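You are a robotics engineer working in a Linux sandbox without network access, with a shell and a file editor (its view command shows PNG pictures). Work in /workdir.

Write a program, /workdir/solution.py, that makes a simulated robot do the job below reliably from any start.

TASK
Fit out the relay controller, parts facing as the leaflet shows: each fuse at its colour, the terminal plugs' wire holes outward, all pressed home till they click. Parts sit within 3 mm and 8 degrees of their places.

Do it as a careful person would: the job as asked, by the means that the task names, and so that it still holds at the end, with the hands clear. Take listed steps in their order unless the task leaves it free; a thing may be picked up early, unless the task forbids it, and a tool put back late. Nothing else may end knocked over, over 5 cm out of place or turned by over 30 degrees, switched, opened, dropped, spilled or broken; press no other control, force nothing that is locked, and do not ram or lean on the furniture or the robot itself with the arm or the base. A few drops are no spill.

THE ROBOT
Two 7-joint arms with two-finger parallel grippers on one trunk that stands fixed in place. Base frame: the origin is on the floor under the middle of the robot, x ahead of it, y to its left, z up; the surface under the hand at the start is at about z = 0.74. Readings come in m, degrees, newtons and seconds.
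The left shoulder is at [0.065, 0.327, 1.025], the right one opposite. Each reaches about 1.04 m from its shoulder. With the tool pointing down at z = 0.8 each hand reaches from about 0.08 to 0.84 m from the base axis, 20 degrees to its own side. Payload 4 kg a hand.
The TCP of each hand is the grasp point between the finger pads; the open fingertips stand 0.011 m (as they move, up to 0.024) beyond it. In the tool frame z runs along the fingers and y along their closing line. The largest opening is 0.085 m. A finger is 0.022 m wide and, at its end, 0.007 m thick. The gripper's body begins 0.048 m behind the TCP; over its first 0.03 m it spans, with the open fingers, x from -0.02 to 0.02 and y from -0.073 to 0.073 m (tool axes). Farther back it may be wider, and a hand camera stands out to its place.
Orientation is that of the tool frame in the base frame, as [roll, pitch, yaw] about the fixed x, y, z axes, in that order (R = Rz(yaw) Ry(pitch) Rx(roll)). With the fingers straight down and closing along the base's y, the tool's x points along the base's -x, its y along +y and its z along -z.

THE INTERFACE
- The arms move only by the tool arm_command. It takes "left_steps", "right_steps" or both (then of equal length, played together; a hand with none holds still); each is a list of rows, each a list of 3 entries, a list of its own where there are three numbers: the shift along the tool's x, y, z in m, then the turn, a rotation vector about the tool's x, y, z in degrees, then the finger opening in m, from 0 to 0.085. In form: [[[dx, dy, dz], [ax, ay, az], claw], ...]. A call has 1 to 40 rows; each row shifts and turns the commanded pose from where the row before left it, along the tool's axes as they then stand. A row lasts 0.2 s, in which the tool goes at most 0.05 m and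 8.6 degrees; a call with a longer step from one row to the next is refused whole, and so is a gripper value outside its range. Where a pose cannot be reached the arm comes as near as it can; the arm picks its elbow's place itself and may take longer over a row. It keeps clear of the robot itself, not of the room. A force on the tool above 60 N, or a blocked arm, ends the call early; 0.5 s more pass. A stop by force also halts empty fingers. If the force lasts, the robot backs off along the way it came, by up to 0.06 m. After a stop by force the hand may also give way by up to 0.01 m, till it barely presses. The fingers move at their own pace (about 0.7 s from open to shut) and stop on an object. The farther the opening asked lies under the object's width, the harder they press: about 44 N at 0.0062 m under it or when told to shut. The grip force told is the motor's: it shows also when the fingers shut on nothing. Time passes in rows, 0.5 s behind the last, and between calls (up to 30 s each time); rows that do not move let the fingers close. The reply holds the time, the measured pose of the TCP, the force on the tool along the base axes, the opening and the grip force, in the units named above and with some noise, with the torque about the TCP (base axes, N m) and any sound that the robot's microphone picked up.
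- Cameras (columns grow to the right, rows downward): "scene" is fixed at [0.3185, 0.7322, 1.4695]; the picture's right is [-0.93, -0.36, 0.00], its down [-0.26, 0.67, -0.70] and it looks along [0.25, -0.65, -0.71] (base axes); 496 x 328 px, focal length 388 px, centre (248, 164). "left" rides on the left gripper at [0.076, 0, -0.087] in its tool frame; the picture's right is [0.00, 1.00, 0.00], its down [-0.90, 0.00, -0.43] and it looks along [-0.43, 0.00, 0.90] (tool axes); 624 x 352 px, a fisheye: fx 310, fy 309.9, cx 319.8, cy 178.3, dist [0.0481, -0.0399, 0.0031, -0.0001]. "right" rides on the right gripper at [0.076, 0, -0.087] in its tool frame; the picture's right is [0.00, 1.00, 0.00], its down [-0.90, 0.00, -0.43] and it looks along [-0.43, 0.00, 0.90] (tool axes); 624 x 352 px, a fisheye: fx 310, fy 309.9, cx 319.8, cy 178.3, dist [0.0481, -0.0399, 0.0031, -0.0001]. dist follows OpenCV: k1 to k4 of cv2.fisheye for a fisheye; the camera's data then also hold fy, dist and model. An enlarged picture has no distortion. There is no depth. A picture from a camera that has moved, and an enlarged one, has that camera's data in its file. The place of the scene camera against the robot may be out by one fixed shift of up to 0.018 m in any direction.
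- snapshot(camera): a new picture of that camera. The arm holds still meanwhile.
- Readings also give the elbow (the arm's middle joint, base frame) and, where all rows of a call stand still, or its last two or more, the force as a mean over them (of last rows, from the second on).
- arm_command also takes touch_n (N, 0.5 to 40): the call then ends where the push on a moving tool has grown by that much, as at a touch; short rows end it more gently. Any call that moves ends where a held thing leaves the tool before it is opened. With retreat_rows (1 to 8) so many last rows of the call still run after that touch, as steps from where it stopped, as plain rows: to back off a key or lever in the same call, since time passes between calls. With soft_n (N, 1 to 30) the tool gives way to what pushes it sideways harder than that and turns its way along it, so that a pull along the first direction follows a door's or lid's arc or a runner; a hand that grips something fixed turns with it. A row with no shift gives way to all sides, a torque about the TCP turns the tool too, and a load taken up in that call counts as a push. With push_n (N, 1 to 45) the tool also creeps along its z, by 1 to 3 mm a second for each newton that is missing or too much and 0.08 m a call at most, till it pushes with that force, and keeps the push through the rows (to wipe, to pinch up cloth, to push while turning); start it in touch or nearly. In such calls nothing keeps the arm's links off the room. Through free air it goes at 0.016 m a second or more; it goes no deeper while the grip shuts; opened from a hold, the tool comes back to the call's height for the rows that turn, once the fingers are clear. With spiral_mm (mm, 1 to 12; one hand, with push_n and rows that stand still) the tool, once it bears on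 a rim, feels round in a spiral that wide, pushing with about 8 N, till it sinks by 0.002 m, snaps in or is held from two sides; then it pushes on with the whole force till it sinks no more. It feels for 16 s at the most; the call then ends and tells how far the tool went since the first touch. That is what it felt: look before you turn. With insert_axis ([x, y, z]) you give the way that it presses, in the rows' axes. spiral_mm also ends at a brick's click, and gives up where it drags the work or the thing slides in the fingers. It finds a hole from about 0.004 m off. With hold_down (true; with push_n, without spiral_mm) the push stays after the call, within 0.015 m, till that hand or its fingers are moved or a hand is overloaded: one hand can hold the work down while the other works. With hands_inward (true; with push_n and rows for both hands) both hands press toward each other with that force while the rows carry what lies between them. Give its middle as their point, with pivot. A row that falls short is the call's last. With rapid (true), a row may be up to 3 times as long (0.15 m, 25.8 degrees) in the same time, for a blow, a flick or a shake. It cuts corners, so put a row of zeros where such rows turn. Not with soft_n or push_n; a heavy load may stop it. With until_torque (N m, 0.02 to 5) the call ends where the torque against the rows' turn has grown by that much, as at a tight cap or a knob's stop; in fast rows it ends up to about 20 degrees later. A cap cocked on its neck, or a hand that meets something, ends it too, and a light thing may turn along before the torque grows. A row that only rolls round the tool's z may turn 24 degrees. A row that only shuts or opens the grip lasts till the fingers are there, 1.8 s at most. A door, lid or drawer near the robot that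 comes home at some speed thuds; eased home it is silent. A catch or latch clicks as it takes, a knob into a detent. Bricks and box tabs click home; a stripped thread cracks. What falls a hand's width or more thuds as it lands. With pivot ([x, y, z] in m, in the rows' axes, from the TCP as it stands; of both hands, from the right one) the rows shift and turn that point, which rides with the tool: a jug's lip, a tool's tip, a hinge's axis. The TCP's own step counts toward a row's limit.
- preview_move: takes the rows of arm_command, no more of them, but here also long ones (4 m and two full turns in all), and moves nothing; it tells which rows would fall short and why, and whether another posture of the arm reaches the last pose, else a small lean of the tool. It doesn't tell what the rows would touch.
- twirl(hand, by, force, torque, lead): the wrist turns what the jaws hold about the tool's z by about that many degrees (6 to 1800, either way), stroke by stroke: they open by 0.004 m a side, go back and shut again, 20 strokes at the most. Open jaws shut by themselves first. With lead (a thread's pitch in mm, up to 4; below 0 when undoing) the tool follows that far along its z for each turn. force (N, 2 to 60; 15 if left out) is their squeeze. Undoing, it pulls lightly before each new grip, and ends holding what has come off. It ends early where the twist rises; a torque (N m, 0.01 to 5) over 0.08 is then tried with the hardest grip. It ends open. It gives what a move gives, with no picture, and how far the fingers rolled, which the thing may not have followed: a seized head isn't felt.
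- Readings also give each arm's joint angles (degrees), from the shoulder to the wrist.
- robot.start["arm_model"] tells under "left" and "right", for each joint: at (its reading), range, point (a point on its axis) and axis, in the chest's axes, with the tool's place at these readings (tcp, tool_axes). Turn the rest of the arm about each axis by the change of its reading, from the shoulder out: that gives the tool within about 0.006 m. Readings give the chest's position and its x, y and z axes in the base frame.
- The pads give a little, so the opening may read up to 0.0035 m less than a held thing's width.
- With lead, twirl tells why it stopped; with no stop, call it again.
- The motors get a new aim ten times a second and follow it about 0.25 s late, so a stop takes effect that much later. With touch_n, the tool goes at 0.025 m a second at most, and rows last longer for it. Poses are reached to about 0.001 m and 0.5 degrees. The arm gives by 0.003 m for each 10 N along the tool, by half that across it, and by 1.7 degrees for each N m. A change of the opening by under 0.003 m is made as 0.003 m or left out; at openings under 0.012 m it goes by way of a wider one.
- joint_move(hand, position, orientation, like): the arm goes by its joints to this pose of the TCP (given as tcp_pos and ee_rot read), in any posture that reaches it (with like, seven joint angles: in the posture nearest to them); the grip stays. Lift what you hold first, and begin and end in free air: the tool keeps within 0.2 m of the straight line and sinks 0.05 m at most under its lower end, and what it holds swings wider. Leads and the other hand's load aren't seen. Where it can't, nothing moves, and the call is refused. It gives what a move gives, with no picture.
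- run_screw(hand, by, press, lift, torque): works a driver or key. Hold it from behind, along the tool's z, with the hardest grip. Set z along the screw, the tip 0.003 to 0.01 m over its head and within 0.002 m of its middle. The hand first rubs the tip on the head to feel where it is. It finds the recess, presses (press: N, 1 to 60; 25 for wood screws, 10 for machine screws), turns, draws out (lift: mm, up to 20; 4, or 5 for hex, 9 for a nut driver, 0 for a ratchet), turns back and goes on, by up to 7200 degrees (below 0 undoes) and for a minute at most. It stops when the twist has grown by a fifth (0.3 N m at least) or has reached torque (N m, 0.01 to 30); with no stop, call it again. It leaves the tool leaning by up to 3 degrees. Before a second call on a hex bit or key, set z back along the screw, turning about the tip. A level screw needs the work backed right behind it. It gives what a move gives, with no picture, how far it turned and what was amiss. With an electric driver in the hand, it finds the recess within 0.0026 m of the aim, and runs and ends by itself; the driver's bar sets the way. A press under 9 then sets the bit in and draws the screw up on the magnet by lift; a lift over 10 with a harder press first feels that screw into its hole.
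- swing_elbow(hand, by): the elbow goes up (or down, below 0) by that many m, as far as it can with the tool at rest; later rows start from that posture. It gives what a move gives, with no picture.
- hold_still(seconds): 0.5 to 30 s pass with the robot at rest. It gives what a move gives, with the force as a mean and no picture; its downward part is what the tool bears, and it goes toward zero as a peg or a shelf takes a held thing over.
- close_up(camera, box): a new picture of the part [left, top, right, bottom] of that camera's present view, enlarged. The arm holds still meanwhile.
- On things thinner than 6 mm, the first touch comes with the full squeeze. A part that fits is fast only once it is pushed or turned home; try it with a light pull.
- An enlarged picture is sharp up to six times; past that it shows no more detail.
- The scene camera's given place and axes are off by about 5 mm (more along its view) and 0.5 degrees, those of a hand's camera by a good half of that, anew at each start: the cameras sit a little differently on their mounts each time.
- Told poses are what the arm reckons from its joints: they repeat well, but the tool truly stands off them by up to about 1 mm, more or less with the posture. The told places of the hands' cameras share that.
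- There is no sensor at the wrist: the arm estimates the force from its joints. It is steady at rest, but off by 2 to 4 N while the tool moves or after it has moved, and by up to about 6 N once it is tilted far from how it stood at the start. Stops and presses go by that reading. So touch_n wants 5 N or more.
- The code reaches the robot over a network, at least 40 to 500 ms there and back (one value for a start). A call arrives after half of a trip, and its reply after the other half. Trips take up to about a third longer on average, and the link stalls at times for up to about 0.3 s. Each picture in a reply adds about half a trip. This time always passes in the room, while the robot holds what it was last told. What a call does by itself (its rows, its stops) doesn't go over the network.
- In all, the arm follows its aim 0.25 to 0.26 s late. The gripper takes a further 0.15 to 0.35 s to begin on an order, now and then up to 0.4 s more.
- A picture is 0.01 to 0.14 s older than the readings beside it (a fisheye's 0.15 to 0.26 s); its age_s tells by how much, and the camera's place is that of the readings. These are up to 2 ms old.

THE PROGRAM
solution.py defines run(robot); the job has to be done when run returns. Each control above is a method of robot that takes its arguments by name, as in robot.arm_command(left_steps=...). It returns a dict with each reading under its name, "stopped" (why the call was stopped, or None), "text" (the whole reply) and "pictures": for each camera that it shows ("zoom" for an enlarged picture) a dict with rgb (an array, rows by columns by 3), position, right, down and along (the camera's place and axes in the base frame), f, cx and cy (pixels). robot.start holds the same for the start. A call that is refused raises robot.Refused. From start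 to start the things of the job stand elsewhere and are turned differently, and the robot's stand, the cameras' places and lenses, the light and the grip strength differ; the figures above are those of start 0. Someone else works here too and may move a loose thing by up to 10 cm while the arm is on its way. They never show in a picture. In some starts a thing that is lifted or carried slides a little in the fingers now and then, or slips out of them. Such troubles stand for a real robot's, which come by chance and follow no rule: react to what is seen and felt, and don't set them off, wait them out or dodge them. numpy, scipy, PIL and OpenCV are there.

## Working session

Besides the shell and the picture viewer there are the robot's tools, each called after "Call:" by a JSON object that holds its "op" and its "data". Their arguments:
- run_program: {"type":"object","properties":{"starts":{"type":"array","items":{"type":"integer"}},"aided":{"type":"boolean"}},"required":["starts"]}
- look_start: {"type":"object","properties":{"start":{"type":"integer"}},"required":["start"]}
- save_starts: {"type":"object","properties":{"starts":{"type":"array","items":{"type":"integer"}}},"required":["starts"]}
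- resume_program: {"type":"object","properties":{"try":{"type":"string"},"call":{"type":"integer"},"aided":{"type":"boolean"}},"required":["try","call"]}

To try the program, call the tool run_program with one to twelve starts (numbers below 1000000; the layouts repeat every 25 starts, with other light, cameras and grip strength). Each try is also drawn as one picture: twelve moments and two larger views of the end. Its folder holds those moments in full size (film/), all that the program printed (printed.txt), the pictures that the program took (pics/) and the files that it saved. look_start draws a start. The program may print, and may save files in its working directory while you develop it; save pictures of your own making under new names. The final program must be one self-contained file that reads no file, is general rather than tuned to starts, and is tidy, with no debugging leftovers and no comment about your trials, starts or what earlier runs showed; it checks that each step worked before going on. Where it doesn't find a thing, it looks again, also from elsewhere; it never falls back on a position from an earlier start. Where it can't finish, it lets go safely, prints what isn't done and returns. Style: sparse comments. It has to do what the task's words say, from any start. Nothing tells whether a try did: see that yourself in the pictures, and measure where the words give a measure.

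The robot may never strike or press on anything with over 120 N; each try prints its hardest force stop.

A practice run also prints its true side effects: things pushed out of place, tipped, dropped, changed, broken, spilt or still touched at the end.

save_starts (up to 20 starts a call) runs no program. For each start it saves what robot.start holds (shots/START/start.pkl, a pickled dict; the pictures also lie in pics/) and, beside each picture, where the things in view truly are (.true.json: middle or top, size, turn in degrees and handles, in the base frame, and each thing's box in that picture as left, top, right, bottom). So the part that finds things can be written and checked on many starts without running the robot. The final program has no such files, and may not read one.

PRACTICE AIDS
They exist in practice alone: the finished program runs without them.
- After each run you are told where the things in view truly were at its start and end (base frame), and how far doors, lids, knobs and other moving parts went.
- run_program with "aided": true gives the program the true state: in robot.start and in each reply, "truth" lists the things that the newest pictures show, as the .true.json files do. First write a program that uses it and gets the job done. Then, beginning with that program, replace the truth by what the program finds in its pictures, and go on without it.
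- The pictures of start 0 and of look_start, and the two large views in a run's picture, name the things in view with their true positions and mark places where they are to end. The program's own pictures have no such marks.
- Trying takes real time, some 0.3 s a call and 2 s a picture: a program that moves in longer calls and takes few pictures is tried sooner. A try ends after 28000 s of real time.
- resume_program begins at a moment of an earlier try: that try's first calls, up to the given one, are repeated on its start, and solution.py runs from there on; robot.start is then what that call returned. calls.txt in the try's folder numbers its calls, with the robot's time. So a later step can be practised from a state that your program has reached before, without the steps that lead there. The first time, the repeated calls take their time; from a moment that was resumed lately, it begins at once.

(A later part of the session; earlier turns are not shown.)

```bash
cd /workdir && wc -l src/*.py && cat src/k_job.py
```

```text
   114 src/a_head.py
   111 src/b_kin.py
   145 src/c_shapes.py
   125 src/d_things.py
   151 src/e_pictures.py
    43 src/f_hand.py
   121 src/g_find.py
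   283 src/h_parts.py
   266 src/i_plan.py
   273 src/j_arm.py
   559 src/k_job.py
  2191 total


# ---------------------------------------------------------------- the job

def trace(*words):  #DEV
    print(f"{JOB.link.readings['time']:6.1f}", *(np.round(w, 2) if isinstance(w, (float, np.ndarray)) else w for w in words), flush=True, file=open("trace.txt", "a"))  #DEV
def truth(name, T):  #DEV
    c = apply(T, PARTS[name].shape.middle)  #DEV
    things = [t for t in getattr(JOB.link.robot, "truth", None) or [] if all(w in t["name"] for w in name.split()) and "holder" not in t["name"]]  #DEV
    if not things: return ""  #DEV
    t = min(things, key=lambda t: np.linalg.norm(t["centre"] - c))  #DEV
    return f"err {np.round((c - t['centre']) / MM, 1)} tilt {tilt_of(T):.0f}/{t['tilt']} yaw {heading(T[:3, 0]):.0f}/{t['yaw']}"  #DEV
class Thing:
    """A part or a piece of furniture; a part may have been placed by a hand, or started into a socket."""

    def __init__(self, name, T, shape=None):
        self.name, self.T, self.kind = name, T, PARTS.get(name)
        self.shape = shape or self.kind.shape
        self.placed, self.started, self.tries, self.misses = False, None, 0, 0

    @property
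    def middle(self):
        return apply(self.T, self.shape.middle)

    @property
    def flat(self):
        return bool((self.kind.rests @ self.T[2, :3]).max() > 0.999)


class Place:
    def __init__(self, name, seat):
        self.name, self.T, self.filled = name, pose(p=vec(*seat) * MM), False


# Where the tool stands against its aim when a tenon bears on a socket's rim.
RIM = -0.7 * MM


class Job:
    # Hand, y, and the stops along x with the hand's lean.
    SWEEP = (("left", 0.25, ((0.36, 0), (0.55, 0), (0.69, 15))), ("right", -0.44, ((0.36, 0), (0.55, 0), (0.69, 15))),
             ("right", -0.08, ((0.69, 15), (0.55, 0), (0.36, 0))))
    SECOND_SWEEP = (("right", -0.26, ((0.3, 0), (0.45, 0), (0.62, 0), (0.7, 25))), ("right", -0.55, ((0.7, 25), (0.47, 0))),
                    ("left", 0.48, ((0.33, 0), (0.52, 0), (0.7, 25))), ("left", 0.1, ((0.7, 25), (0.62, 0), (0.45, 0), (0.3, 0))))

    def __init__(self, robot):
        self.link = Link(robot)
        self.arms = [Arm(self.link, side) for side in HANDS]
        self.arms[0].other, self.arms[1].other = self.arms[::-1]
        self.board, self.furniture, self.loose, self.places = None, [], [], []
        self.failures, self.removals = [], Counter()

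    def fitted(self):
        return [Thing(place.name, self.board.T @ place.T) for place in self.places if place.filled]

    def things(self, *but):
        return [thing for thing in self.furniture + self.fitted() + self.loose if thing not in but]

    def solids(self, *but):
        return [(thing.T, thing.shape) for thing in self.things(*but)]

    def missing(self):
        names = [place.name for place in self.places if not place.filled]
        for part in self.loose:
            names.remove(part.name)
        return names

    def use(self, arm):
        arm.other.park()
        self.arm = arm
        return arm

    # ------------------------------------------------------------ looking

    def look_down(self, side, x, y, lean):
        arm = self.use(self.arms[HANDS.index(side)])
        arm.open_wide()
        arm.go(pose(downward(0, lean), (x, y, TABLE + 0.26)))

    def overlook(self, x, y):
        side = self.arm.side if y * self.arm.kin.side > -0.1 else self.arm.other.side
        self.look_down(side, np.clip(x, 0.3, 0.69), y, np.clip((x - 0.6) * 150, 0, 25))

    def sweep(self, columns):
        views = []
        for side, y, stops in columns:
            for x, lean in stops:
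                with suppress(Trouble):
                    self.look_down(side, x, y, lean)
                    views += self.arm.tiles()
        return views

    def find_furniture(self, views):
        ground = ground_map(views, TABLE + BOARD_HEIGHT)
        T = None
        if self.board:
            T = fit_board(self.board.T, views, [(place.T, PARTS[place.name].shape.cores) for place in self.places if place.filled])
        if T is None and (T := find_board(views, ground)) is None:
            return False
        if not self.board:
            labels = read_labels(views, T)
            self.board, self.places = Thing("board", T, board_shape(labels)), [Place(*place) for place in places(labels)]
        self.board.T, foot = T, find_leaflet(views, T)
        taken = [(T, BOARD), *([] if foot is None else [(foot, LEAFLET_FOOT)])]
        self.furniture = [self.board, *(Thing("rack", *rack) for rack in find_racks(views, ground, taken))]
        if foot is not None:
            self.furniture.append(Thing("leaflet", foot @ LEAFLET_SLOPE, LEAFLET))
            for arm in self.arms:
                arm.leaflet = KDTree(apply(foot @ LEAFLET_SLOPE, LEAFLET.skin(8 * MM)[0]))
        return True

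    def update(self, views):
        """Forgets the loose parts that the views show to be gone, and looks for the missing ones."""
        sights = [Sight(view, self.solids(*self.loose)) for view in views]
        for part in list(self.loose):
            screens = screens_of(near(self.solids(part), part.middle, 0.06))
            fits = [sight.colour_fit(part.kind, aligned(part.T, part.shape, sight.view), screens)
                    for sight in sights if sight.view.shows(sight.view.project(part.middle), 40)]
            if max(fits, default=0) < -0.15:
                trace("gone", part.name, part.middle, max(fits))  #DEV
                self.loose.remove(part)
        for sight in sights:
            sight.learn([(part.T, part.shape) for part in self.loose])
        found = find_parts(sights, self.missing())
        for name, T in found: trace("   found", name, apply(T, PARTS[name].shape.middle), truth(name, T))  #DEV
        self.loose += [Thing(name, T) for name, T in found]

    def survey(self, afresh=True):
        """Finds the furniture and the parts; looks from more places if something stays unseen."""
        self.loose, views = [] if afresh else self.loose, []
        for columns in (self.SWEEP, self.SECOND_SWEEP):
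            views += self.sweep(columns)
            if self.find_furniture(views):
                self.update(views)
                trace("SURVEY", len(self.furniture), len(self.loose), "missing", self.missing())  #DEV
                if not self.missing():
                    return

    def search(self, points, bearable):
        """Looks about the points, then everywhere, till no more than that many parts are missing."""
        for x, y, _ in points:
            for ahead in (0.02, -0.08):
                with suppress(Trouble):
                    self.overlook(x + ahead, y)
                    self.update(self.arm.tiles())
                trace("search", self.missing())  #DEV
                if len(self.missing()) <= bearable:
                    return
        self.survey()

    def sight(self, part, field):
        """Looks at the part, and corrects the places of the things about it."""
        things = self.things(part)
        sight = Sight(self.arm.look(part.middle, field), [(thing.T, thing.shape) for thing in things])
        for thing, solid in zip(things, sight.solids):
            if near([solid], part.middle, field / 3):
                thing.T = solid[0]
        return sight

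    def locate(self, part, sights):
        kind = part.kind
        guesses = [(0, part.T, part.flat), *sights[0].guesses(kind, part.middle)]
        score, T = fit_part(kind, guesses, sights, part.T if part.placed else None)
        trace(" locate", score, *kind.apart(T, part.T) * vec(1000, 1), truth(part.name, T))  #DEV
        if score < 1.05:
            others = [fit_thoroughly(kind, apply(T, kind.shape.middle), sights)]
            others += [(s, P) for s, _, P in candidates(sights[:1], [part.name]) if s > 0.9] if score < 0.95 else []
            score, T = max([(score + 0.05, T), *others], key=lambda other: other[0])
            trace(" locate again", score, truth(part.name, T))  #DEV
        if score < 0.78:
            self.loose.remove(part)
            raise Trouble(f"the {part.name} is not where it was")
        T = min((T @ S for S in kind.turns), key=lambda P: gap(P, part.T)[1])
        part.T = plug_facing(T, sights) if kind.keyed else T

    def shown_on_board(self, part):
        """Whether a look shows the part standing where it should on the board."""
        on_board = inv(self.board.T) @ part.T
        sight = self.sight(part, 0.1)
        part.T = self.board.T @ on_board
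        screens = screens_of(near(sight.solids, part.middle, 0.06))
        colours, edges = sight.colour_fit(part.kind, part.T, screens), Edges(part.shape, part.T, sight.view, 1.5 * MM, screens)
        trace(" shown", colours, edges.match(), edges.weight.mean() if len(edges.weight) else 0, truth(part.name, part.T))  #DEV
        return colours > -0.35

    def refit_board(self, views, part):
        """Corrects the board's pose by views over the held part, the widest first."""
        for view in views:
            view.screens.append((view.tool @ self.arm.held, part.shape.boxes))
        parts = [(thing.T, thing.shape) for thing in self.things(part, *self.furniture)]
        screens = screens_of(near(parts, self.board.middle, 0.15))
        T = refine(BOARD, self.board.T, views, level_at(TABLE + BOARD_HEIGHT, 0.05 * MM), (5, 3, 2, 1.2, 0.8, 0.6), screens)
        match = Edges(BOARD, T, views[0], 0.8 * MM, screens).match()
        trace(" board", match, (T[:3, 3] - self.board.T[:3, 3]) / MM, T[2, 3] / MM, heading(T[:3, 0]))  #DEV
        for view in views:
            view.screens.pop()
        if match < 0.2:
            raise BoardMoved("the board is not where it was")
        self.board.T = T

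    def check_hold(self, part, view):
        """Corrects the held part's pose by the view; tells how far it was off."""
        before = self.arm.held
        score, held = fit_held(part.kind, before, Sight(view, self.solids(part)))
        trace(" held", score, (apply(held, part.shape.middle) - apply(before, part.shape.middle)) / MM, np.degrees(rotvec(held[:3, :3] @ before[:3, :3].T))[1], truth(part.name, view.tool @ held))  #DEV
        if score < 0.55:
            raise Trouble(f"the {part.name} does not sit right in the fingers")
        self.arm.held = held
        return part.kind.apart(held, before)[0]

    # ------------------------------------------------------------ picking and putting down

    def surcharge(self, part, stay):
        """What a hand in some direction costs extra: for a change of hand or of approach, and for having failed there."""
        present = self.arm.pose[:3, :3]

        def extra(arm, R):
            cost = 0.5 * (arm is not self.arm) + stay * 4 * (arm is not self.arm or angle(R.T @ present) > 16)
            return cost + sum(3 for who, T in self.failures if who is arm and angle(R.T @ T[:3, :3]) < 25
                              and np.linalg.norm(T[:3, 3] - part.middle) < 0.05)
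        return extra

    def plan(self, part, place, stay=False):
        """A move with the part; a shove if no good grip fits or several have missed."""
        setting = self.solids(part), self.arms, self.surcharge(part, stay)
        move = plan(part.kind, part.T, place and self.board.T @ place.T, *setting)
        if (move is None or move.awkward or part.misses > 3) and tilt_of(part.T) > 15:
            return best_shove(part.kind, part.T, *setting) or move
        return move

    def lookout(self, tool):
        """A pose well over the grip and to its side, clear of the leaflet, and the way from there to the grip."""
        arm, options = self.arm, []
        for up, aside, cost in ((0.065, 0.04, 0), (0.065, -0.04, 0), (0.065, 0, 2), (0.025, 0, 6)):
            T = shifted(hover(tool), up * EZ + aside * tool[:3, 1])
            way = [shifted(hover(tool), (up - 0.01) * EZ), hover(tool), tool]
            if (q := arm.kin.solve(T, arm.joints, way)) is not None:
                options.append((cost + arm.kin.cost(T) - 300 * min(arm.clearances(q[None])[0, 1:].min(), 0), T, way))
        if not options:
            raise Trouble("out of reach")
        return min(options, key=lambda option: option[0])[1:]

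    def approach(self, part, place):
        """Brings a hand over the part, looks twice and gives the move to make; None if this approach does not suit."""
        move = self.plan(part, place)
        if move is None:
            trace(part.name, "NO WAY", part.middle, f"tilt {tilt_of(part.T):.0f}")  #DEV
            self.overlook(part.middle[0] - 0.02 * (part.tries % 5), part.middle[1])
            self.locate(part, [self.sight(part, 0.14)])
            return None
        arm, tool = self.use(move.arm), part.T @ move.grip
        if isinstance(move, Shove): trace(part.name, "-> shove", arm.side, move.shift / MM, move.cost)  #DEV
        if not isinstance(move, Shove): trace(part.name, "->", "seat" if move.goal.seat else f"table {tilt_of(move.goal.T):.0f}", arm.side, part.middle, f"tilt {tilt_of(part.T):.0f} lean {lean_of(tool):.0f}>{lean_of(move.goal.T @ move.grip):.0f} w {move.width / MM:.0f} cost {move.cost:.1f}", "shallow" * int(move.shallow), "rough" * int(move.rough))  #DEV
        self.failures.append((arm, tool))
        arm.open_wide()
        arm.go(*self.lookout(tool))
        self.failures.pop()
        sights, planned = [], part.T
        for field in (0.2, 0.11):
            if sights:
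                arm.slide(shifted(hover(tool), max((arm.pose - hover(tool))[2, 3] - 0.01, 0) * EZ), hover(tool))
            sights.insert(0, self.sight(part, field))
            self.locate(part, sights)
            if (fresh := self.plan(part, place, stay=True)) and fresh.arm is arm and close(tool, part.T @ fresh.grip, 0.03, 25):
                move, planned = fresh, part.T
            elif not close(planned, part.T, 1.5 * MM, 5):
                trace(" other plan", fresh and gap(tool, part.T @ fresh.grip))  #DEV
                return None
            tool = part.T @ move.grip
        return move

    def grasp(self, part, move):
        """Comes down from the hover and shuts the fingers on the part; gives the opening they had."""
        arm, tool, tips = self.arm, part.T @ move.grip, part.T @ move.tips
        fits = [s for s in SLACKS if room(tips[:3, :3], tips[:3, 3], np.zeros(1), move.width, s, move.source.cloud)[0] > -1e-4]
        opening = opening_for(move.width, max(fits, default=SLACKS[-1]))
        self.failures.append((arm, tool))
        arm.grip(opening)
        arm.line(hover(tool))
        if not arm.feel(tool, 8, 3 * MM, 5 * MM):
            trace(" short", (arm.pose[:3, 3] - tool[:3, 3]) / MM)  #DEV
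            raise Trouble("the fingers met something on the way")
        if move.shallow:
            lower = tool[2, 3] - arm.touch_down(4 * MM)[2, 3]
            arm.line(shifted(tool, (0.5 * MM + fingertip(move.width) - fingertip(opening) - lower) * EZ))
        arm.grip(0)
        trace(" gripped", arm.opening / MM, "of", move.width / MM, (arm.pose[:3, 3] - tool[:3, 3]) / MM, vec(*self.link.readings[arm.side + "_force"]), arm.squeeze)  #DEV
        least = 3 * MM if move.rough else max(move.width - 3.5 * MM, 3 * MM)
        if arm.squeeze < 2 or not least < arm.opening < move.width + 2.5 * MM:
            arm.grip(opening)
            raise Trouble(f"the fingers did not close on the {part.name}")
        self.failures.pop()
        held = inv(arm.pose) @ part.T
        held = pose(toward(held[:3, :3] @ move.grip[:3, 1], EY)) @ held
        held[1, 3] -= apply(held, move.grip[:3, 3])[1]
        arm.held = held

    def shove(self, part, move):
        arm, tool = self.arm, part.T @ move.grip
        self.failures.append((arm, tool))
        arm.grip(0)
        arm.slide(hover(tool))
        if arm.feel(tool, 8, 2 * MM, 5 * MM):
            arm.line(shifted(tool, move.shift), step=4 * MM, touch_n=9)
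            share = np.linalg.norm((arm.pose - tool)[:2, 3]) / np.linalg.norm(move.shift)
            part.T, part.placed, part.misses = blend(part.T, move.end, share), False, 0
        trace(" shoved", (arm.pose - tool)[:3, 3] / MM, move.shift / MM, vec(*self.link.readings[arm.side + "_force"]))  #DEV
        arm.line(hover(arm.pose), step=0.012)
        arm.open_wide()
        self.locate(part, [self.sight(part, 0.14)])

    def comes_away(self):
        arm = self.arm
        return arm.feel(shifted(arm.pose, 0.014 * EZ), 12, 3 * MM, 3 * MM)

    def let_go(self):
        arm = self.arm
        arm.relax()
        arm.grip(arm.opening + 6 * MM)
        arm.line(hover(arm.pose), step=0.012)

    def pick(self, part, move):
        self.grasp(part, move)
        tool = self.arm.pose
        if not self.comes_away():
            self.arm.line(tool, step=3 * MM)
            self.let_go()
            self.failures.append((self.arm, tool))
            part.tries += 5
            raise Trouble(f"the {part.name} does not come away")
        part.misses = 0
        self.arm.slide(shifted(tool, 0.095 * EZ))

    def put_down(self, part, T, known):
        """Lowers the part by touch to that pose; 'known' tells whether the pads have fixed how it sits in them."""
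        arm = self.arm
        arm.go(shifted(T @ inv(arm.held), 0.095 * EZ), [T @ inv(arm.held)])
        if known:
            self.check_hold(part, arm.look(apply(arm.pose @ arm.held, part.shape.middle), 0.09))
        tool = T @ inv(arm.held)
        arm.slide(shifted(tool, 0.05 * EZ))
        arm.feel(shifted(tool, -0.012 * EZ), 6, 0.0135)
        trace(" down", (arm.pose[:3, 3] - tool[:3, 3]) / MM)  #DEV
        if arm.pose[2, 3] - tool[2, 3] > (6 if known else 15) * MM:
            raise Trouble("something lies in the way")
        part.T, part.placed = T, known
        self.let_go()

    def set_aside(self, part):
        """Puts the held part on a bare spot, the same way up; at worst, down where it is."""
        arm, solids = self.arm, self.solids(part)
        now = arm.pose @ arm.held
        poses = [stance.T for stance in table_stances(part.kind, [now[2, :3]], free_spots(solids, now[:3, 3], 3), solids)]
        for T in sorted(poses, key=lambda T: arm.strain(T @ inv(arm.held)) + gap(T, now)[1] / 90)[:6]:
            if arm.held is not None:
                with suppress(Trouble):
                    arm.rise()
                    self.put_down(part, T, False)
                    return
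        if arm.held is not None:
            arm.feel(shifted(arm.pose, -0.3 * EZ), 7, 0)
            self.let_go()
        self.loose.remove(part)

    # ------------------------------------------------------------ fitting

    def feel_in(self, aim, doubt):
        """Pecks about the aim on the socket's rim till the tenon sinks in; gives the pose of that touch and the rim's height."""
        arm, clicks, across = self.arm, self.link.clicks, level(aim[:3, 1])
        axes = np.array([np.cross(across, EZ), across, EZ])
        spots = grid(np.arange(-28, 29), np.arange(-14, 15)) * 0.25 * MM
        sight = axes @ aim[:3, :3] @ (arm.mount - arm.held)[:3, 3]
        unexplored, rims, rim, way_up = np.ones(spots.shape[:2]), [], RIM, []
        for _ in range(14):
            # A part that sits higher in the fingers than it looked also sits nearer to the camera.
            centre = 0.7 * np.clip(rim - RIM, -3 * MM, 3 * MM) * sight[:2] / sight[2]
            belief = unexplored * (1 + (((spots - centre) / (doubt, 0.8 * MM)) ** 2).sum(-1) / 4) ** -3
            spot = spots.reshape(-1, 2)[ndimage.uniform_filter(belief, 7).argmax()] @ axes[:2]
            arm.slide(*way_up, shifted(aim, spot + (max(rims, default=MM) + 2.5 * MM) * EZ), step=0.01)
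            arm.line(shifted(aim, spot - 0.015 * EZ), step=1.5 * MM, touch_n=6)
            touch = arm.pose
            touch[2, 3] -= arm.bear(5, touch)
            for force in (12, 16, 20, 24):
                sunk = arm.bear(force, touch)
                off = axes @ (arm.pose - aim)[:3, 3]
                trace("  peck", force, off / MM, sunk / MM)  #DEV
                if self.link.clicks > clicks or sunk > 1.2 * MM and rim - off[2] > 2.5 * MM:
                    return touch, rim
                if sunk < 0.4 * MM and (rim - off[2] < MM or force > 16):
                    break
            unexplored *= 1 - 0.85 * np.exp(-(np.linalg.norm(spots - off[:2], axis=-1) / MM) ** 4)
            rims.append(off[2])
            rim, way_up = np.percentile(rims, 70), [shifted(touch, 2.5 * MM * EZ)]
            if sunk > 1.2 * MM or abs(off[2]) > 5 * MM and len(rims) > 2:
                break
        raise Trouble("the part does not enter its socket")

    def push(self, touch, clicks, weak=False):
        """Bears down ever harder till there is a click; tells whether there was."""
        for force in (17, 21) if weak else (20, 25, 30, 36):
            if self.link.clicks == clicks and touch[2, 3] - self.arm.pose[2, 3] < 12 * MM:
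                self.arm.bear(force, touch)
        self.arm.relax()
        trace(" PUSHED", self.link.clicks - clicks, (touch - self.arm.pose)[2, 3] / MM)  #DEV
        return self.link.clicks > clicks

    def insert(self, part, move, place):
        """Sets the held part into its socket and pushes; one that does not click is left standing there to be taken anew."""
        arm, entry, clicks = self.arm, part.kind.entry, self.link.clicks
        on_board = inv(self.board.T) @ move.goal.T

        def tool(height):
            return shifted(self.board.T @ on_board @ inv(arm.held), height * EZ)
        arm.go(tool(0.08), [tool(0)])
        views, slid = [], 0
        for up, field in ((0.035, 0.18), (0.005, 0.12)):
            if views:
                arm.slide(tool(0.05), tool(entry + 0.012))
            views.append(arm.look(apply(self.board.T, on_board[:3, 3] + up * EZ), field))
            slid += self.check_hold(part, views[-1])
            self.refit_board(views, part)
        touch, rim = self.feel_in(tool(entry), min(0.8 * MM + slid / 6, 2 * MM))
        home = self.board.T @ on_board
        if self.push(touch, clicks, move.weak):
            self.finish(part, place, home)
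            return
        self.check_hold(part, arm.look(home[:3, 3] + 0.01 * EZ, 0.09))
        height = (arm.pose @ arm.held - home)[2, 3] - rim
        trace(" started", height / MM, tilt_of(arm.pose @ arm.held))  #DEV
        if height > entry - 2 * MM or tilt_of(arm.pose @ arm.held) > 10:
            raise Trouble(f"the {part.name} does not stand in its socket")
        part.T, part.started = shifted(home, max(height, 3 * MM) * EZ), place
        self.let_go()

    def press(self, part, place):
        """Takes a part that stands in its socket anew, squarely, and pushes it home; if it stays loose, draws it out."""
        part.started, clicks = None, self.link.clicks
        cloud, height = cloud_about(part.middle, self.solids(part)), (part.T - self.board.T @ place.T)[2, 3]
        seat = Stance(part.kind, shifted(part.T, -height * EZ), cloud, True)
        move = best_move(Stance(part.kind, part.T, cloud, True), [(seat, 0)], self.arms, self.surcharge(part, False))
        if move is None:
            raise Trouble(f"no way to press the {part.name}")
        arm, tool = self.use(move.arm), part.T @ move.grip
        trace(part.name, "press", arm.side, f"lean {lean_of(tool):.0f} w {move.width / MM:.0f} cost {move.cost:.1f}")  #DEV
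        arm.open_wide()
        arm.go(shifted(hover(tool), 0.03 * EZ), [tool])
        arm.slide(hover(tool))
        if not self.shown_on_board(part):
            raise Trouble(f"the {part.name} does not stand in its socket")
        self.grasp(part, move)
        if not self.push(arm.pose, clicks):
            stand = arm.pose
            if self.comes_away():
                raise Trouble(f"the {part.name} does not click")
            arm.line(stand, step=3 * MM)
        self.finish(part, place, shifted(part.T, -height * EZ))

    def finish(self, part, place, home):
        part.T = home
        self.let_go()
        if not self.shown_on_board(part):
            raise Trouble(f"the {part.name} does not show in its socket")
        trace(" HOME", part.name)  #DEV
        place.filled = True
        self.loose.remove(part)

    # ------------------------------------------------------------ the whole

    def carry(self, part, place):
        """Makes one move with the part toward its place, or with no place aside."""
        if part.started:
            self.press(part, place)
        elif isinstance(move := self.approach(part, place), Shove):
            self.shove(part, move)
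        elif move:
            self.pick(part, move)
            if move.goal.seat:
                self.insert(part, move, place)
            else:
                self.put_down(part, move.goal.T, not move.rough)

    def attempt(self, part, place):
        part.tries, part.misses = part.tries + 1, part.misses + 1
        missing, origin = len(self.missing()), part.middle
        try:
            self.carry(part, place)
            self.arm.rise()
            return
        except (Trouble, ValueError) as trouble:
            trace("TROUBLE", type(trouble).__name__, trouble)  #DEV
            if isinstance(trouble, ValueError): import traceback; trace(traceback.format_exc())  #DEV
            cause, scene = type(trouble), self.arm.pose[:3, 3]
        with suppress(Trouble):
            if cause is Slipped:
                self.loose.remove(part)
            elif self.arm.held is not None:
                self.set_aside(part)
            self.arm.rise()
        if cause is BoardMoved:
            self.survey()
        else:
            self.search([part.middle] if part in self.loose else [scene, origin], missing)

    def astray(self, part):
        on_board = bool(near([(self.board.T, BOARD)], part.middle, 0.01)) and part.middle[2] > TABLE + BOARD_HEIGHT
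        return on_board and not part.started

    def clear_board(self, place):
        """Takes off the board what lies on it and is not wanted yet."""
        while strays := [part for part in self.loose if part.name != place.name and self.astray(part)
                         and part.tries < 4 and self.removals[part.name] < 4]:
            self.removals[strays[0].name] += 1
            self.attempt(strays[0], None)

    def fill(self, place):
        for count in range(16):
            if not place.filled and count in (5, 10):
                self.survey(afresh=False)
            mine = [part for part in self.loose if part.name == place.name and part.started in (None, place) and part.tries < 12]
            if place.filled or not mine:
                return
            part = min(mine, key=lambda p: (not p.started, p.tries // 5, not self.astray(p), not p.placed,
                                            -round(p.T[2, 2]), p.middle[0]))
            self.attempt(part, None if self.astray(part) and not part.flat else place)

    def undone(self):
        return [place.name for place in self.places if not place.filled] if self.places else ["all parts (no board found)"]

    def work(self):
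        for _ in range(3):
            self.survey()
            self.removals.clear()
            for place in self.places:
                if not place.filled:
                    self.clear_board(place)
                    self.fill(place)
            if not self.undone():
                return

    def withdraw(self):
        with suppress(Trouble):
            if self.arm.held is not None:
                self.arm.feel(shifted(self.arm.pose, -0.3 * EZ), 7, 0)
                self.let_go()
        for arm in (self.arm, self.arm.other):
            with suppress(Trouble):
                arm.park()


def run(robot):
    global JOB  #DEV
    job = Job(robot)
    JOB = job  #DEV
    try:
        job.work()
    finally:
        job.withdraw()
        print("Not fitted: " + ", ".join(job.undone()) if job.undone() else "All parts are fitted.")
```

```bash
cd /workdir && cat src/a_head.py src/b_kin.py src/c_shapes.py src/d_things.py
```

```text
"""Fits fuses, terminal plugs, modules, knob and relays to the relay controller."""
from collections import Counter, namedtuple
from contextlib import suppress
from functools import cache, cached_property
from itertools import islice, product

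import cv2
import numpy as np
from scipy import ndimage
from scipy.optimize import linear_sum_assignment
from scipy.spatial import ConvexHull, KDTree
from scipy.spatial.transform import Rotation

MM = 0.001
HANDS = ("left", "right")
EX, EY, EZ = np.eye(3)
TABLE = 0.74

# Each stuff's colour, how much its brightness varies and how glossy it is.
PALETTE = {
    "mat": ((130, 155, 168), 0.3, 0.0), "grey": ((140, 139, 135), 0.3, 0.0), "black": ((36, 36, 36), 0.5, 0.1),
    "paper": ((200, 192, 175), 0.2, 0.0), "metal": ((175, 175, 172), 0.5, 0.5), "laminate": ((32, 96, 50), 0.3, 0.4),
    "red": ((160, 42, 36), 0.45, 0.2), "blue": ((45, 78, 150), 0.5, 0.15), "yellow": ((205, 170, 35), 0.45, 0.2),
    "green": ((55, 150, 72), 0.35, 0.2), "orange": ((200, 102, 28), 0.35, 0.2), "purple": ((88, 42, 128), 0.35, 0.2),
    "olive": ((135, 150, 90), 0.3, 0.5), "brass": ((105, 88, 42), 0.45, 0.3),
}
STUFFS = list(PALETTE)


def vec(*v):
    return np.array(v, float)


def unit(v):
    return v / (np.linalg.norm(v, axis=-1, keepdims=True) + 1e-12)


def level(v):
    return unit(v * (EX + EY))


def rot(axis, degrees):
    x, y, z = unit(np.asarray(axis, float))
    k = np.array([[0, -z, y], [z, 0, -x], [-y, x, 0]])
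    a = np.radians(degrees)[..., None, None]
    return np.eye(3) + np.sin(a) * k + (1 - np.cos(a)) * (k @ k)


def rotvec(R):
    return Rotation.from_matrix(R).as_rotvec()


def from_rotvec(v):
    return rot(v, np.degrees(np.linalg.norm(v)))


def angle(R):
    return float(np.degrees(np.arccos(np.clip((np.trace(R) - 1) / 2, -1, 1))))


def wrap(degrees):
    return (degrees + 180) % 360 - 180


def heading(v):
    return float(np.degrees(np.arctan2(v[1], v[0])))


def pose(R=None, p=(0, 0, 0)):
    T = np.eye(4)
    if R is not None:
        T[:3, :3] = R
    T[:3, 3] = p
    return T


def inv(T):
    return pose(T[:3, :3].T, -T[:3, :3].T @ T[:3, 3])


def apply(T, points):
    return np.asarray(points) @ T[:3, :3].T + T[:3, 3]


def shifted(T, by):
    return pose(T[:3, :3], T[:3, 3] + by)


def gap(A, B):
    """Distance and angle between two poses."""
    return float(np.linalg.norm(A[:3, 3] - B[:3, 3])), angle(A[:3, :3].T @ B[:3, :3])


def close(A, B, distance, degrees):
    return bool(np.less(gap(A, B), (distance, degrees)).all())


def blend(A, B, share):
    turn = from_rotvec(share * rotvec(A[:3, :3].T @ B[:3, :3]))
    return pose(A[:3, :3] @ turn, A[:3, 3] + share * (B[:3, 3] - A[:3, 3]))


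def toward(a, b):
    """The smallest turn that takes direction a to direction b."""
    axis = np.cross(a, b)
    if np.linalg.norm(axis) < 1e-6:
        axis = np.cross(a, np.eye(3)[np.abs(a).argmin()])
    return rot(axis, np.degrees(np.arccos(np.clip(unit(a) @ unit(b), -1, 1))))


def downward(yaw=0.0, lean=0.0, roll=0.0):
    """Tool axes, fingers down; at yaw 0 the camera is on the robot's side and lean points the fingers ahead."""
    return rot(EZ, yaw) @ rot(EY, -lean) @ rot(EX, roll) @ np.diag([-1.0, 1.0, -1.0])


# ---------------------------------------------------------------- arm kinematics

class Kinematics:
    def __init__(self, model, chest):
        self.limits = np.array(model["range"], float)
        self.axes = np.array([unit(np.array(a)) for a in model["axis"]]) @ chest[:3, :3].T
        self.points = apply(chest, model["point"])
        self.tool = chest @ pose(np.array(model["tool_axes"]).T, model["tcp"])
        self.tool, self.points, self.axes = self.chain(-np.array(model["at"]))
        self.tool[:3, :3] = Rotation.from_matrix(self.tool[:3, :3]).as_matrix()
        self.signs = np.sign(self.axes.sum(1))
        z = self.points[:, 2]
        self.shoulder = vec(*self.points[0, :2], z[1])
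        self.upper, self.fore, self.hand = z[3] - z[1], z[5] - z[3], self.tool[2, 3] - z[5]
        self.side = np.sign(self.shoulder[1])
        self.posts = apply(chest, [(-0.1, 0, 0), (0.06, -0.33 * self.side, 0)])[:, :2]

    def chain(self, q):
        """Tool pose, joint places and joint axes, for one posture or many."""
        R, t = np.eye(3), np.zeros(3)
        points, axes = np.empty((2, *q.shape, 3))
        for i in range(7):
            points[..., i, :], axes[..., i, :] = R @ self.points[i] + t, R @ self.axes[i]
            R = R @ rot(self.axes[i], q[..., i])
            t = points[..., i, :] - R @ self.points[i]
        T = np.zeros((*q.shape[:-1], 4, 4))
        T[..., :3, :3], T[..., :3, 3], T[..., 3, 3] = R, t, 1
        return T @ self.tool, points, axes

    def jacobian(self, q):
        T, points, axes = self.chain(q)
        return T, np.concatenate([np.cross(axes, T[..., None, :3, 3] - points), 0.3 * axes], -1).swapaxes(-1, -2)

    def refine(self, T, q):
        q = np.array(q, float)
        for _ in range(14):
            now, J = self.jacobian(q)
            error = np.r_[T[:3, 3] - now[:3, 3], 0.3 * rotvec(T[:3, :3] @ now[:3, :3].T)]
            if np.abs(error).max() < 5e-5:
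                return q
            step = np.degrees(J.T @ np.linalg.solve(J @ J.T + 1e-5 * np.eye(6), error))
            q += step * min(1.0, 20 / np.abs(step).max())
        return None

    def strain(self, q):
        """Cost of standing near a joint's end or near a singular posture."""
        q = np.atleast_2d(q)
        room = np.minimum(q - self.limits[:, 0], self.limits[:, 1] - q)
        cost = (np.maximum(0, 1 - room / vec(30, 20, 30, 22, 30, 18, 25)) ** 2).sum(1) * 6
        cost += 3 * np.maximum(0, 1 - np.abs(q[:, 5]) / 25) ** 2 + 2 * np.maximum(0, 1 - np.abs(q[:, 1]) / 18) ** 2
        return np.where(room.min(1) < 4, np.inf, cost)

    def leeway(self, points):
        """Room between points of the arm and the trunk or the other arm's shoulder."""
        return np.linalg.norm(points[..., None, :2] - self.posts, axis=-1).min(-1) - 0.13

    def rough(self, T):
        """Elbow-up postures of an arm without link offsets, with their costs."""
        reach = T[:3, 3] - self.hand * T[:3, 2] - self.shoulder
        d = np.linalg.norm(reach)
        if not 0.2 < d < self.upper + self.fore - 0.003:
            return np.zeros((0, 7)), np.zeros(0)
        ahead = reach / d
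        up = unit(EZ - ahead * ahead[2])
        swivel = np.radians(np.arange(-30, 71, 10.0))
        along = (self.upper ** 2 - self.fore ** 2 + d * d) / (2 * d)
        out = np.outer(np.cos(swivel), up) + np.outer(np.sin(swivel), self.side * np.cross(up, ahead))
        elbow = along * ahead + np.sqrt(max(self.upper ** 2 - along ** 2, 0)) * out

        def aim(v):
            a = np.stack([np.arctan2(v[:, 1], v[:, 0]), np.arctan2(np.hypot(v[:, 0], v[:, 1]), v[:, 2])], 1)
            return a, Rotation.from_euler("ZY", a).as_matrix()
        a12, R2 = aim(elbow)
        a34, R4 = aim(np.einsum("nji,nj->ni", R2, reach - elbow))
        M = np.transpose(R2 @ R4, (0, 2, 1)) @ T[:3, :3] @ self.tool[:3, :3].T
        a56, R6 = aim(M[:, :, 2])
        M = np.transpose(R6, (0, 2, 1)) @ M
        q = np.degrees(np.hstack([a12, a34, a56, np.arctan2(M[:, 1, :1], M[:, 0, :1])]))
        flipped = q * vec(1, 1, 1, 1, 1, -1, 1) + vec(0, 0, 0, 0, 180, 0, 180)
        q = wrap(np.vstack([q, flipped]) * self.signs)
        leeway = self.leeway(self.shoulder + np.linspace(elbow, reach, 4)).min(0)
        cost = np.where(leeway > 0, 6 * np.maximum(0, 1 - leeway / 0.05) ** 2, np.inf)
        cost += ((np.degrees(swivel) - 15) / 35) ** 2 + np.maximum(0, 0.10 - elbow[:, 2]) * 30
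        return q, self.strain(q) + np.tile(cost, 2) + (q[:, 4] / 130) ** 2

    def cost(self, T):
        costs = self.rough(T)[1]
        return float(costs.min()) if len(costs) else np.inf

    def solve(self, T, near=None, then=()):
        """A comfortable posture at T from which the poses in 'then' can be followed."""
        q, cost = self.rough(T)
        if near is not None and len(q):
            cost = cost + (np.abs(q - near) / 200).sum(1) + 1.5 * (q[:, 5] * near[5] < 0)
        best = (np.inf, None)
        for i in np.argsort(cost)[:6]:
            if cost[i] > best[0] or not np.isfinite(cost[i]):
                break
            exact = last = self.refine(T, q[i])
            total, before = cost[i], T
            for goal in (T, *then):
                steps = 1 + int(max(np.array(gap(before, goal)) / (0.08, 25)))
                for k in range(steps):
                    last = None if last is None else self.refine(blend(before, goal, (k + 1) / steps), last)
                total += np.inf if last is None else 0.5 * self.strain(last)[0]
                before = goal
            if total < best[0]:
                best = (total, exact)
        return best[1]



# ---------------------------------------------------------------- shapes

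def block(stuff, size, z, at=(0, 0), bevel=0.0):
    """A box, or with one number for its size an upright cylinder, in mm; without thickness it is a mark."""
    half = np.broadcast_to(size, 2) / 2
    return stuff, MM * np.array([[*(at - half), z[0]], [*(at + half), z[-1]]]), np.isscalar(size), bevel * MM


def slabs(origins, directions, boxes):
    """Where each ray enters and leaves each box, axis by axis."""
    slope = 1 / np.where(np.abs(directions) < 1e-9, 1e-9, directions)[:, None]
    origins = np.broadcast_to(origins, directions.shape)[:, None]
    a, b = (boxes[:, 0] - origins) * slope, (boxes[:, 1] - origins) * slope
    return np.minimum(a, b), np.maximum(a, b)


def hidden(points, eye, screens):
    """Which points lie behind the screens, each a pose with its boxes."""
    out = np.zeros(len(points), bool)
    for T, boxes in screens:
        local = apply(inv(T), points)
        enter, leave = slabs(local, apply(inv(T), eye) - local, boxes)
        out |= (np.maximum(enter.max(2), 0) < np.minimum(leave.min(2), 1)).any(1)
    return out


def corners(boxes):
    pick = np.array([[i, j, k] for i in (0, 1) for j in (0, 1) for k in (0, 1)])
    return boxes[:, pick, np.arange(3)]


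def spaced(lo, hi, step):
    return np.linspace(lo, hi, 1 + int(np.ceil((hi - lo) / step - 1e-6)))


def grid(*axes):
    return np.stack(np.meshgrid(*axes, indexing="ij"), -1)


def box_skin(box, step):
    """Points all over a box, with their normals."""
    points, normals = [], []
    for k in range(3):
        for side in (0, 1):
            face = grid(*(box[side, i:i + 1] if i == k else spaced(*box[:, i], step) for i in range(3))).reshape(-1, 3)
            points.append(face)
            normals.append(np.tile(np.eye(3)[k] * (2 * side - 1), (len(face), 1)))
    return np.vstack(points), np.vstack(normals)


class Shape:
    """Blocks, with points along their edges; pockets are where parts stand in it, in mm."""

    def __init__(self, blocks, spacing=1.0, pockets=()):
        self.pockets = MM * np.array(pockets)
        stuffs, self.boxes, self.round, bevels = (np.array(c) for c in zip(*blocks))
        self.stuffs = np.array([STUFFS.index(s) for s in stuffs])
        self.solid = (self.boxes[:, 1] > self.boxes[:, 0]).all(1)
        self.lo, self.hi = self.boxes[:, 0].min(0), self.boxes[:, 1].max(0)
        self.middle, self.reach = (self.lo + self.hi) / 2, np.linalg.norm(self.hi - self.lo) / 2
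        sizes = self.boxes[:, 1] - self.boxes[:, 0]
        trim = np.minimum(0.1 * MM + 0.45 * bevels[:, None], sizes / 3) + 0.15 * sizes * np.outer(self.round, EX + EY)
        self.cores = (self.boxes + np.stack([trim, -trim], 1))[self.solid]
        lines = []
        for box, is_round, bevel in zip(self.boxes, self.round, bevels):
            lines += (self.cylinder_lines if is_round else self.box_lines)(box.mean(0), (box[1] - box[0]) / 2, bevel)
        start, end, n1, n2, bevel, flank = (np.array(c) for c in zip(*lines))
        lengths = np.linalg.norm(end - start, axis=1)
        counts = np.maximum(1, lengths / (spacing * MM)).astype(int)
        line = np.repeat(np.arange(len(counts)), counts)
        share = np.concatenate([(np.arange(n) + 0.75) / (n + 0.5) for n in counts])[:, None]
        points, directions = start[line] + share * (end - start)[line], ((end - start) / lengths[:, None])[line]
        self.edges = points, directions, n1[line], n2[line], bevel[line], flank[line]
        self.skins = {}

    def box_lines(self, centre, half, bevel):
        lines, half = [], half - bevel
        face = (half == 0) * np.sign(centre - self.boxes[0].mean(0))
        for k in np.flatnonzero(half):
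            d, a, b = np.roll(np.eye(3), -k, 0)
            for n1, n2 in ((a, b), (-a, -b)) + (() if face.any() else ((a, -b), (-a, b))):
                mid = centre + half * (n1 + n2)
                lines.append((mid - half * d, mid + half * d, *((face, face) if face.any() else (n1, n2)), bevel, 0))
        return lines

    def cylinder_lines(self, centre, half, bevel):
        lines = [(centre - half * EZ, centre + half * EZ, EX, EX, half[0], s) for s in (1, -1) if half[2]]
        for a in np.linspace(0, 2 * np.pi, int(np.clip(half[0] * 5000, 8, 48)), endpoint=False):
            out = vec(np.cos(a), np.sin(a), 0)
            for up in (EZ, -EZ) if half[2] else (EZ * np.sign(centre - self.boxes[0].mean(0)),):
                mid, along = centre + (half - bevel) * (out + up), np.cross(EZ, out) * 0.2 * MM
                lines.append((mid - along, mid + along, out if half[2] else up, up, bevel, 0))
        return lines

    def outline(self, eye):
        """The edge points that face the eye, their directions, and which are mere creases."""
        p, d, n1, n2, bevel, flank = self.edges
        sight = unit(eye - p)
        c1, c2 = (sight * n1).sum(1), (sight * n2).sum(1)
        across = unit(np.cross(d, sight))
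        across *= np.where(flank != 0, flank, np.sign((across * (n1 + n2)).sum(1)))[:, None]
        crease = (np.minimum(c1, c2) > 0) & (flank == 0)
        p = p + bevel[:, None] * np.where(crease[:, None], (n1 + n2) * 0.7071, across)
        facing = (flank != 0) | np.where(crease, np.minimum(c1, c2) > 0.12, np.maximum(c1, c2) > 0.02)
        i = np.flatnonzero(facing & (np.abs((d * sight).sum(1)) < 0.97))
        i = i[~hidden(p[i], eye, [(np.eye(4), self.cores)])]
        return p[i], d[i], crease[i] & (n1 != n2).any(1)[i]

    def cast(self, origins, directions):
        """How far each ray goes and which stuff it meets; -1 for none."""
        boxes = self.boxes + np.outer(~self.solid, (-2e-5, 2e-5))[:, :, None]
        enter, leave = slabs(origins, directions, boxes)
        for i in np.flatnonzero(self.round):
            o, d = (origins - boxes[i].mean(0))[..., :2], directions[:, :2]
            a, b = (d * d).sum(1) + 1e-12, (o * d).sum(1)
            root = b * b - a * ((o * o).sum(-1) - (np.ptp(boxes[i, :, 0]) / 2) ** 2)
            half = np.where(root > 0, np.sqrt(np.abs(root)), -1.0)
            enter[:, i, :2], leave[:, i, :2] = ((-b - half) / a)[:, None], ((half - b) / a)[:, None]
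        way = np.where(enter.max(2) < leave.min(2), enter.max(2), np.inf)
        return way.min(1), np.where(np.isfinite(way.min(1)), self.stuffs[way.argmin(1)], -1)

    def skin(self, step):
        """Points all over the outside, their normals and their stuffs."""
        if step not in self.skins:
            pieces = []
            for i in np.flatnonzero(self.solid):
                box = self.boxes[i]
                p, n = box_skin(box, step)
                if self.round[i]:
                    out = (p - box.mean(0)) * (EX + EY)
                    p = p - out + unit(out) * np.abs(out).max(1, keepdims=True)
                    n = np.where(n[:, 2:] == 0, unit(out), n)
                outside = self.depth(p + n * 1e-4, self.cores - vec(1, -1)[:, None] * 1e-4) <= 0
                pieces.append((p[outside], n[outside], np.full(outside.sum(), self.stuffs[i])))
            self.skins[step] = [np.concatenate(c) for c in zip(*pieces)]
        return self.skins[step]

    def depth(self, points, boxes=None, sole=0.0):
        """How deep the points lie in a block, counted from its sides or top; below 0 outside."""
        boxes = self.boxes[self.solid] if boxes is None else boxes
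        over = points[:, None] - boxes[:, 0]
        over[..., 2] = np.where(over[..., 2] > -sole, np.inf, over[..., 2])
        return np.minimum(over, boxes[:, 1] - points[:, None]).min(2).max(1)


# ---------------------------------------------------------------- the parts and the furniture

class Kind:
    """A sort of part; its origin is where it rests on its socket, z up.

    A slim one does not stand by itself and is held firmly only by its faces; a keyed one tells its way round by a long side.
    """

    def __init__(self, blocks, turns=(0,), spacing=0.7, slim=False, keyed=False, handles=()):
        self.shape, self.turns = Shape(blocks, spacing), [pose(rot(EZ, a)) for a in turns]
        self.slim, self.keyed, self.handles = slim, keyed, handles
        self.closings = [*(rot(EZ, a)[:, 0] for a in range(0, 180, 30 if self.shape.round[0] else 90)), EZ]
        self.stuffs = np.unique(self.shape.stuffs)
        self.telling = [self.shape.stuffs[0], *(k for k in self.stuffs if STUFFS[k] == "olive")]
        self.cell = self.shape.reach / 9
        self.entry = -self.shape.lo[2] or 10.5 * MM

    @cached_property
    def hull(self):
        points = self.shape.skin(2.5 * MM)[0]
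        return points[ConvexHull(points).vertices]

    @cached_property
    def rests(self):
        """The part's directions that can point up while it lies still."""
        boxes = self.shape.boxes
        centre = np.average(boxes.mean(1), 0, np.prod(boxes[:, 1] - boxes[:, 0], 1))
        ups = [EZ]
        for up in -ConvexHull(self.hull).equations[:, :3]:
            heights = self.hull @ up
            feet = ((self.hull - centre) @ toward(EZ, up))[heights < heights.min() + 0.2 * MM, :2]
            stands = ConvexHull(feet, qhull_options="QJ").equations[:, 2].max() < -0.3 * MM
            if stands and (np.array(ups) @ up).max() < 0.999:
                ups.append(up)
        return np.array(ups)

    @cached_property
    def templates(self):
        """Lines of sight all round, and for each the share of every stuff in a grid of cells."""
        k = np.arange(240) + 0.5
        z, a = 1 - k / 120, k * 2.39996
        sights = np.stack([np.sqrt(1 - z * z) * np.cos(a), np.sqrt(1 - z * z) * np.sin(a), z], 1)
        frames = np.array([toward(EZ, s) for s in sights])
        steps = (np.arange(38) - 18.5) * self.cell / 2
        rays = grid(steps, steps, [-0.1]).reshape(-1, 3)
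        met = np.array([self.shape.cast(self.shape.middle + rays @ F.T, np.tile(F[:, 2], (len(rays), 1)))[1] for F in frames])
        shares = (met.reshape(-1, 19, 2, 19, 2, 1) == self.stuffs).mean((2, 4), dtype=np.float32)
        return frames, shares.reshape(len(frames), -1)

    @cached_property
    def area(self):
        return self.templates[1].sum(1).mean() * self.cell ** 2

    def unrest(self, T):
        """How unlikely the part is to lie that way on a bare table: high, or on its head."""
        def height(up):
            return self.shape.middle @ up - (self.hull @ up).min()
        return 15 * (height(T[2, :3]) - min(map(height, self.rests))) + 0.08 * (T[2, 2] < -0.5)

    def apart(self, A, B):
        """Distance and angle between two poses, alike turns of the part not counted."""
        return (np.linalg.norm(apply(A, self.shape.middle) - apply(B, self.shape.middle)),
                min(gap(A @ S, B)[1] for S in self.turns))


def module(colour, size, *blocks):
    return Kind([block(colour, size, (0, 1.6), bevel=0.2), block("black", (20, 8), (-9, 0)), *blocks],
                handles=[2 + i for i, (_, box, *_) in enumerate(blocks) if np.ptp(box[:, 2]) > 5 * MM])


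FUSE_COLOURS = ("red", "blue", "yellow", "green")
PARTS = {f"{c} fuse": Kind([block(c, (18.4, 4.9), (0, 10.3), bevel=0.4), block(c, (19.1, 5.8), (10.3, 12.4), bevel=0.4),
                            *(block("metal", (5.3, 0.9), (-6.5, 0), (x, 0)) for x in (-4.7, 4.7))], (0, 180), 0.5, slim=True)
         for c in FUSE_COLOURS}
PARTS["plug"] = Kind([block("green", (21.1, 12.5), (0, 14), bevel=0.5), block("green", (19, 7), (-8, 0), bevel=0.4),
                      *(block("metal", 3.6, (14,), (x, 0.4)) for x in (-7.5, -2.5, 2.5, 7.5)),
                      *(block("black", (3.6, 0), (2.6, 8.2), (x, -6.25)) for x in (-7.5, -2.5, 2.5, 7.5))], spacing=0.6, keyed=True)
PARTS["display module"] = module("blue", (48, 30), block("black", (44, 20), (1.6, 9.5), (0, -3), 0.3),
                                 block("olive", (39, 15), (9.5,), (0, -3)), block("metal", (22, 3), (1.6, 5.4), (0, 11), 0.3))
PARTS["control module"] = module("purple", (50, 28), block("metal", (20.2, 20.2), (1.6, 9.4), (-13, 0), 0.3),
                                 block("black", (14, 12), (1.6, 2.8), (12, 0)))
PARTS["radio module"] = module("red", (30, 28), block("metal", (18.2, 20.2), (1.6, 9.6), (-3, 0), 0.3),
                               block("orange", 5, (1.6, 20), (11, 9), 0.3))
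PARTS["knob"] = Kind([block("metal", 19, (0, 11), bevel=0.2), block("metal", 18, (11, 15.7), bevel=1),
                      block("metal", 13, (15.7,)), block("black", 6.5, (0,))], range(0, 360, 15))
PARTS["relay"] = Kind([block("orange", (21, 27), (3, 31), bevel=1), block("black", (21, 26.7), (0, 3), bevel=0.3),
                       *(block("brass", (4.9, 1.3), (-9, 0), (x, y)) for x in (-5.2, 5.2) for y in (-7, 7))], (0, 180))

# The board's origin is the middle of its top; its plugs' side is -y.
COLUMNS = (-98, -57, -16, 25)
MODULE_PLACES = {"display module": (86, 46), "control module": (86, -2), "radio module": (68, -50)}
BOARD_HEIGHT = 12.6 * MM


def places(colours):
    """Name and seat on the board of every part, in the leaflet's order."""
    return [*((f"{c} fuse", (x, -10, 8.5)) for c, x in zip(colours, COLUMNS)), *(("plug", (x, -54, 10)) for x in COLUMNS),
            *((name, (*at, 10)) for name, at in MODULE_PLACES.items()), ("knob", (108, -50, 9)),
            *(("relay", (x, 38, 11)) for x in COLUMNS)]


def board_shape(labels):
    return Shape([
        block("laminate", (249.6, 149.6), (-1.6, 0)), block("grey", (283, 160), (-12.6, -9.6)),
        *(block("black", (25, 31), (0, 11), (x, 38), 0.5) for x in COLUMNS),
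        *(block("black", (24, 10), (0, 8.5), (x, -10), 0.5) for x in COLUMNS),
        *(block(colour, (22.4, 7.3), (0,), (x, -23)) for colour, x in zip(labels, COLUMNS)),
        *(block("green", (25.6, 13.5), (0, 10), (x, -54), 0.3) for x in COLUMNS),
        *(block("laminate", (20.7, 8.8), (10,), (x, -54)) for x in COLUMNS),
        *(block("black", (26.4, 14.5), (0, 10), at, 0.3) for at in MODULE_PLACES.values()),
        block("metal", (13, 13), (0, 5.8), (108, -50)), block("metal", 6, (5.8, 19.5), (108, -50))],
        2, [seat for _, seat in places(labels)])


BOARD = board_shape(["paper"] * 4)
RACKS = [Shape([block("grey", (196, width), (0, height), bevel=0.3), *(block("black", pocket, (height,), (x, 0)) for x in row)],
               2, [(x, 0, height) for x in row])
         for width, height, pocket, row in (
             (29, 11.5, (15.8, 2), (-72, -24, 24, 72)), (33, 13, (20.8, 8.8), (-72, -24, 24, 72)),
             (42.5, 14.5, (17.2, 16), (-72, -24, 24, 72)), (48.6, 13.5, (21.7, 9.9), (-67, 6, 71)))]
LEAFLET = Shape([block("paper", (420, 297), (-2, 0), (0, 148.5))], 4)
LEAFLET_FOOT = Shape([block("paper", (420, 195), (0, 1), (0, 97.5))], 4)
LEAFLET_SLOPE = pose(rot(EX, 60))
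```

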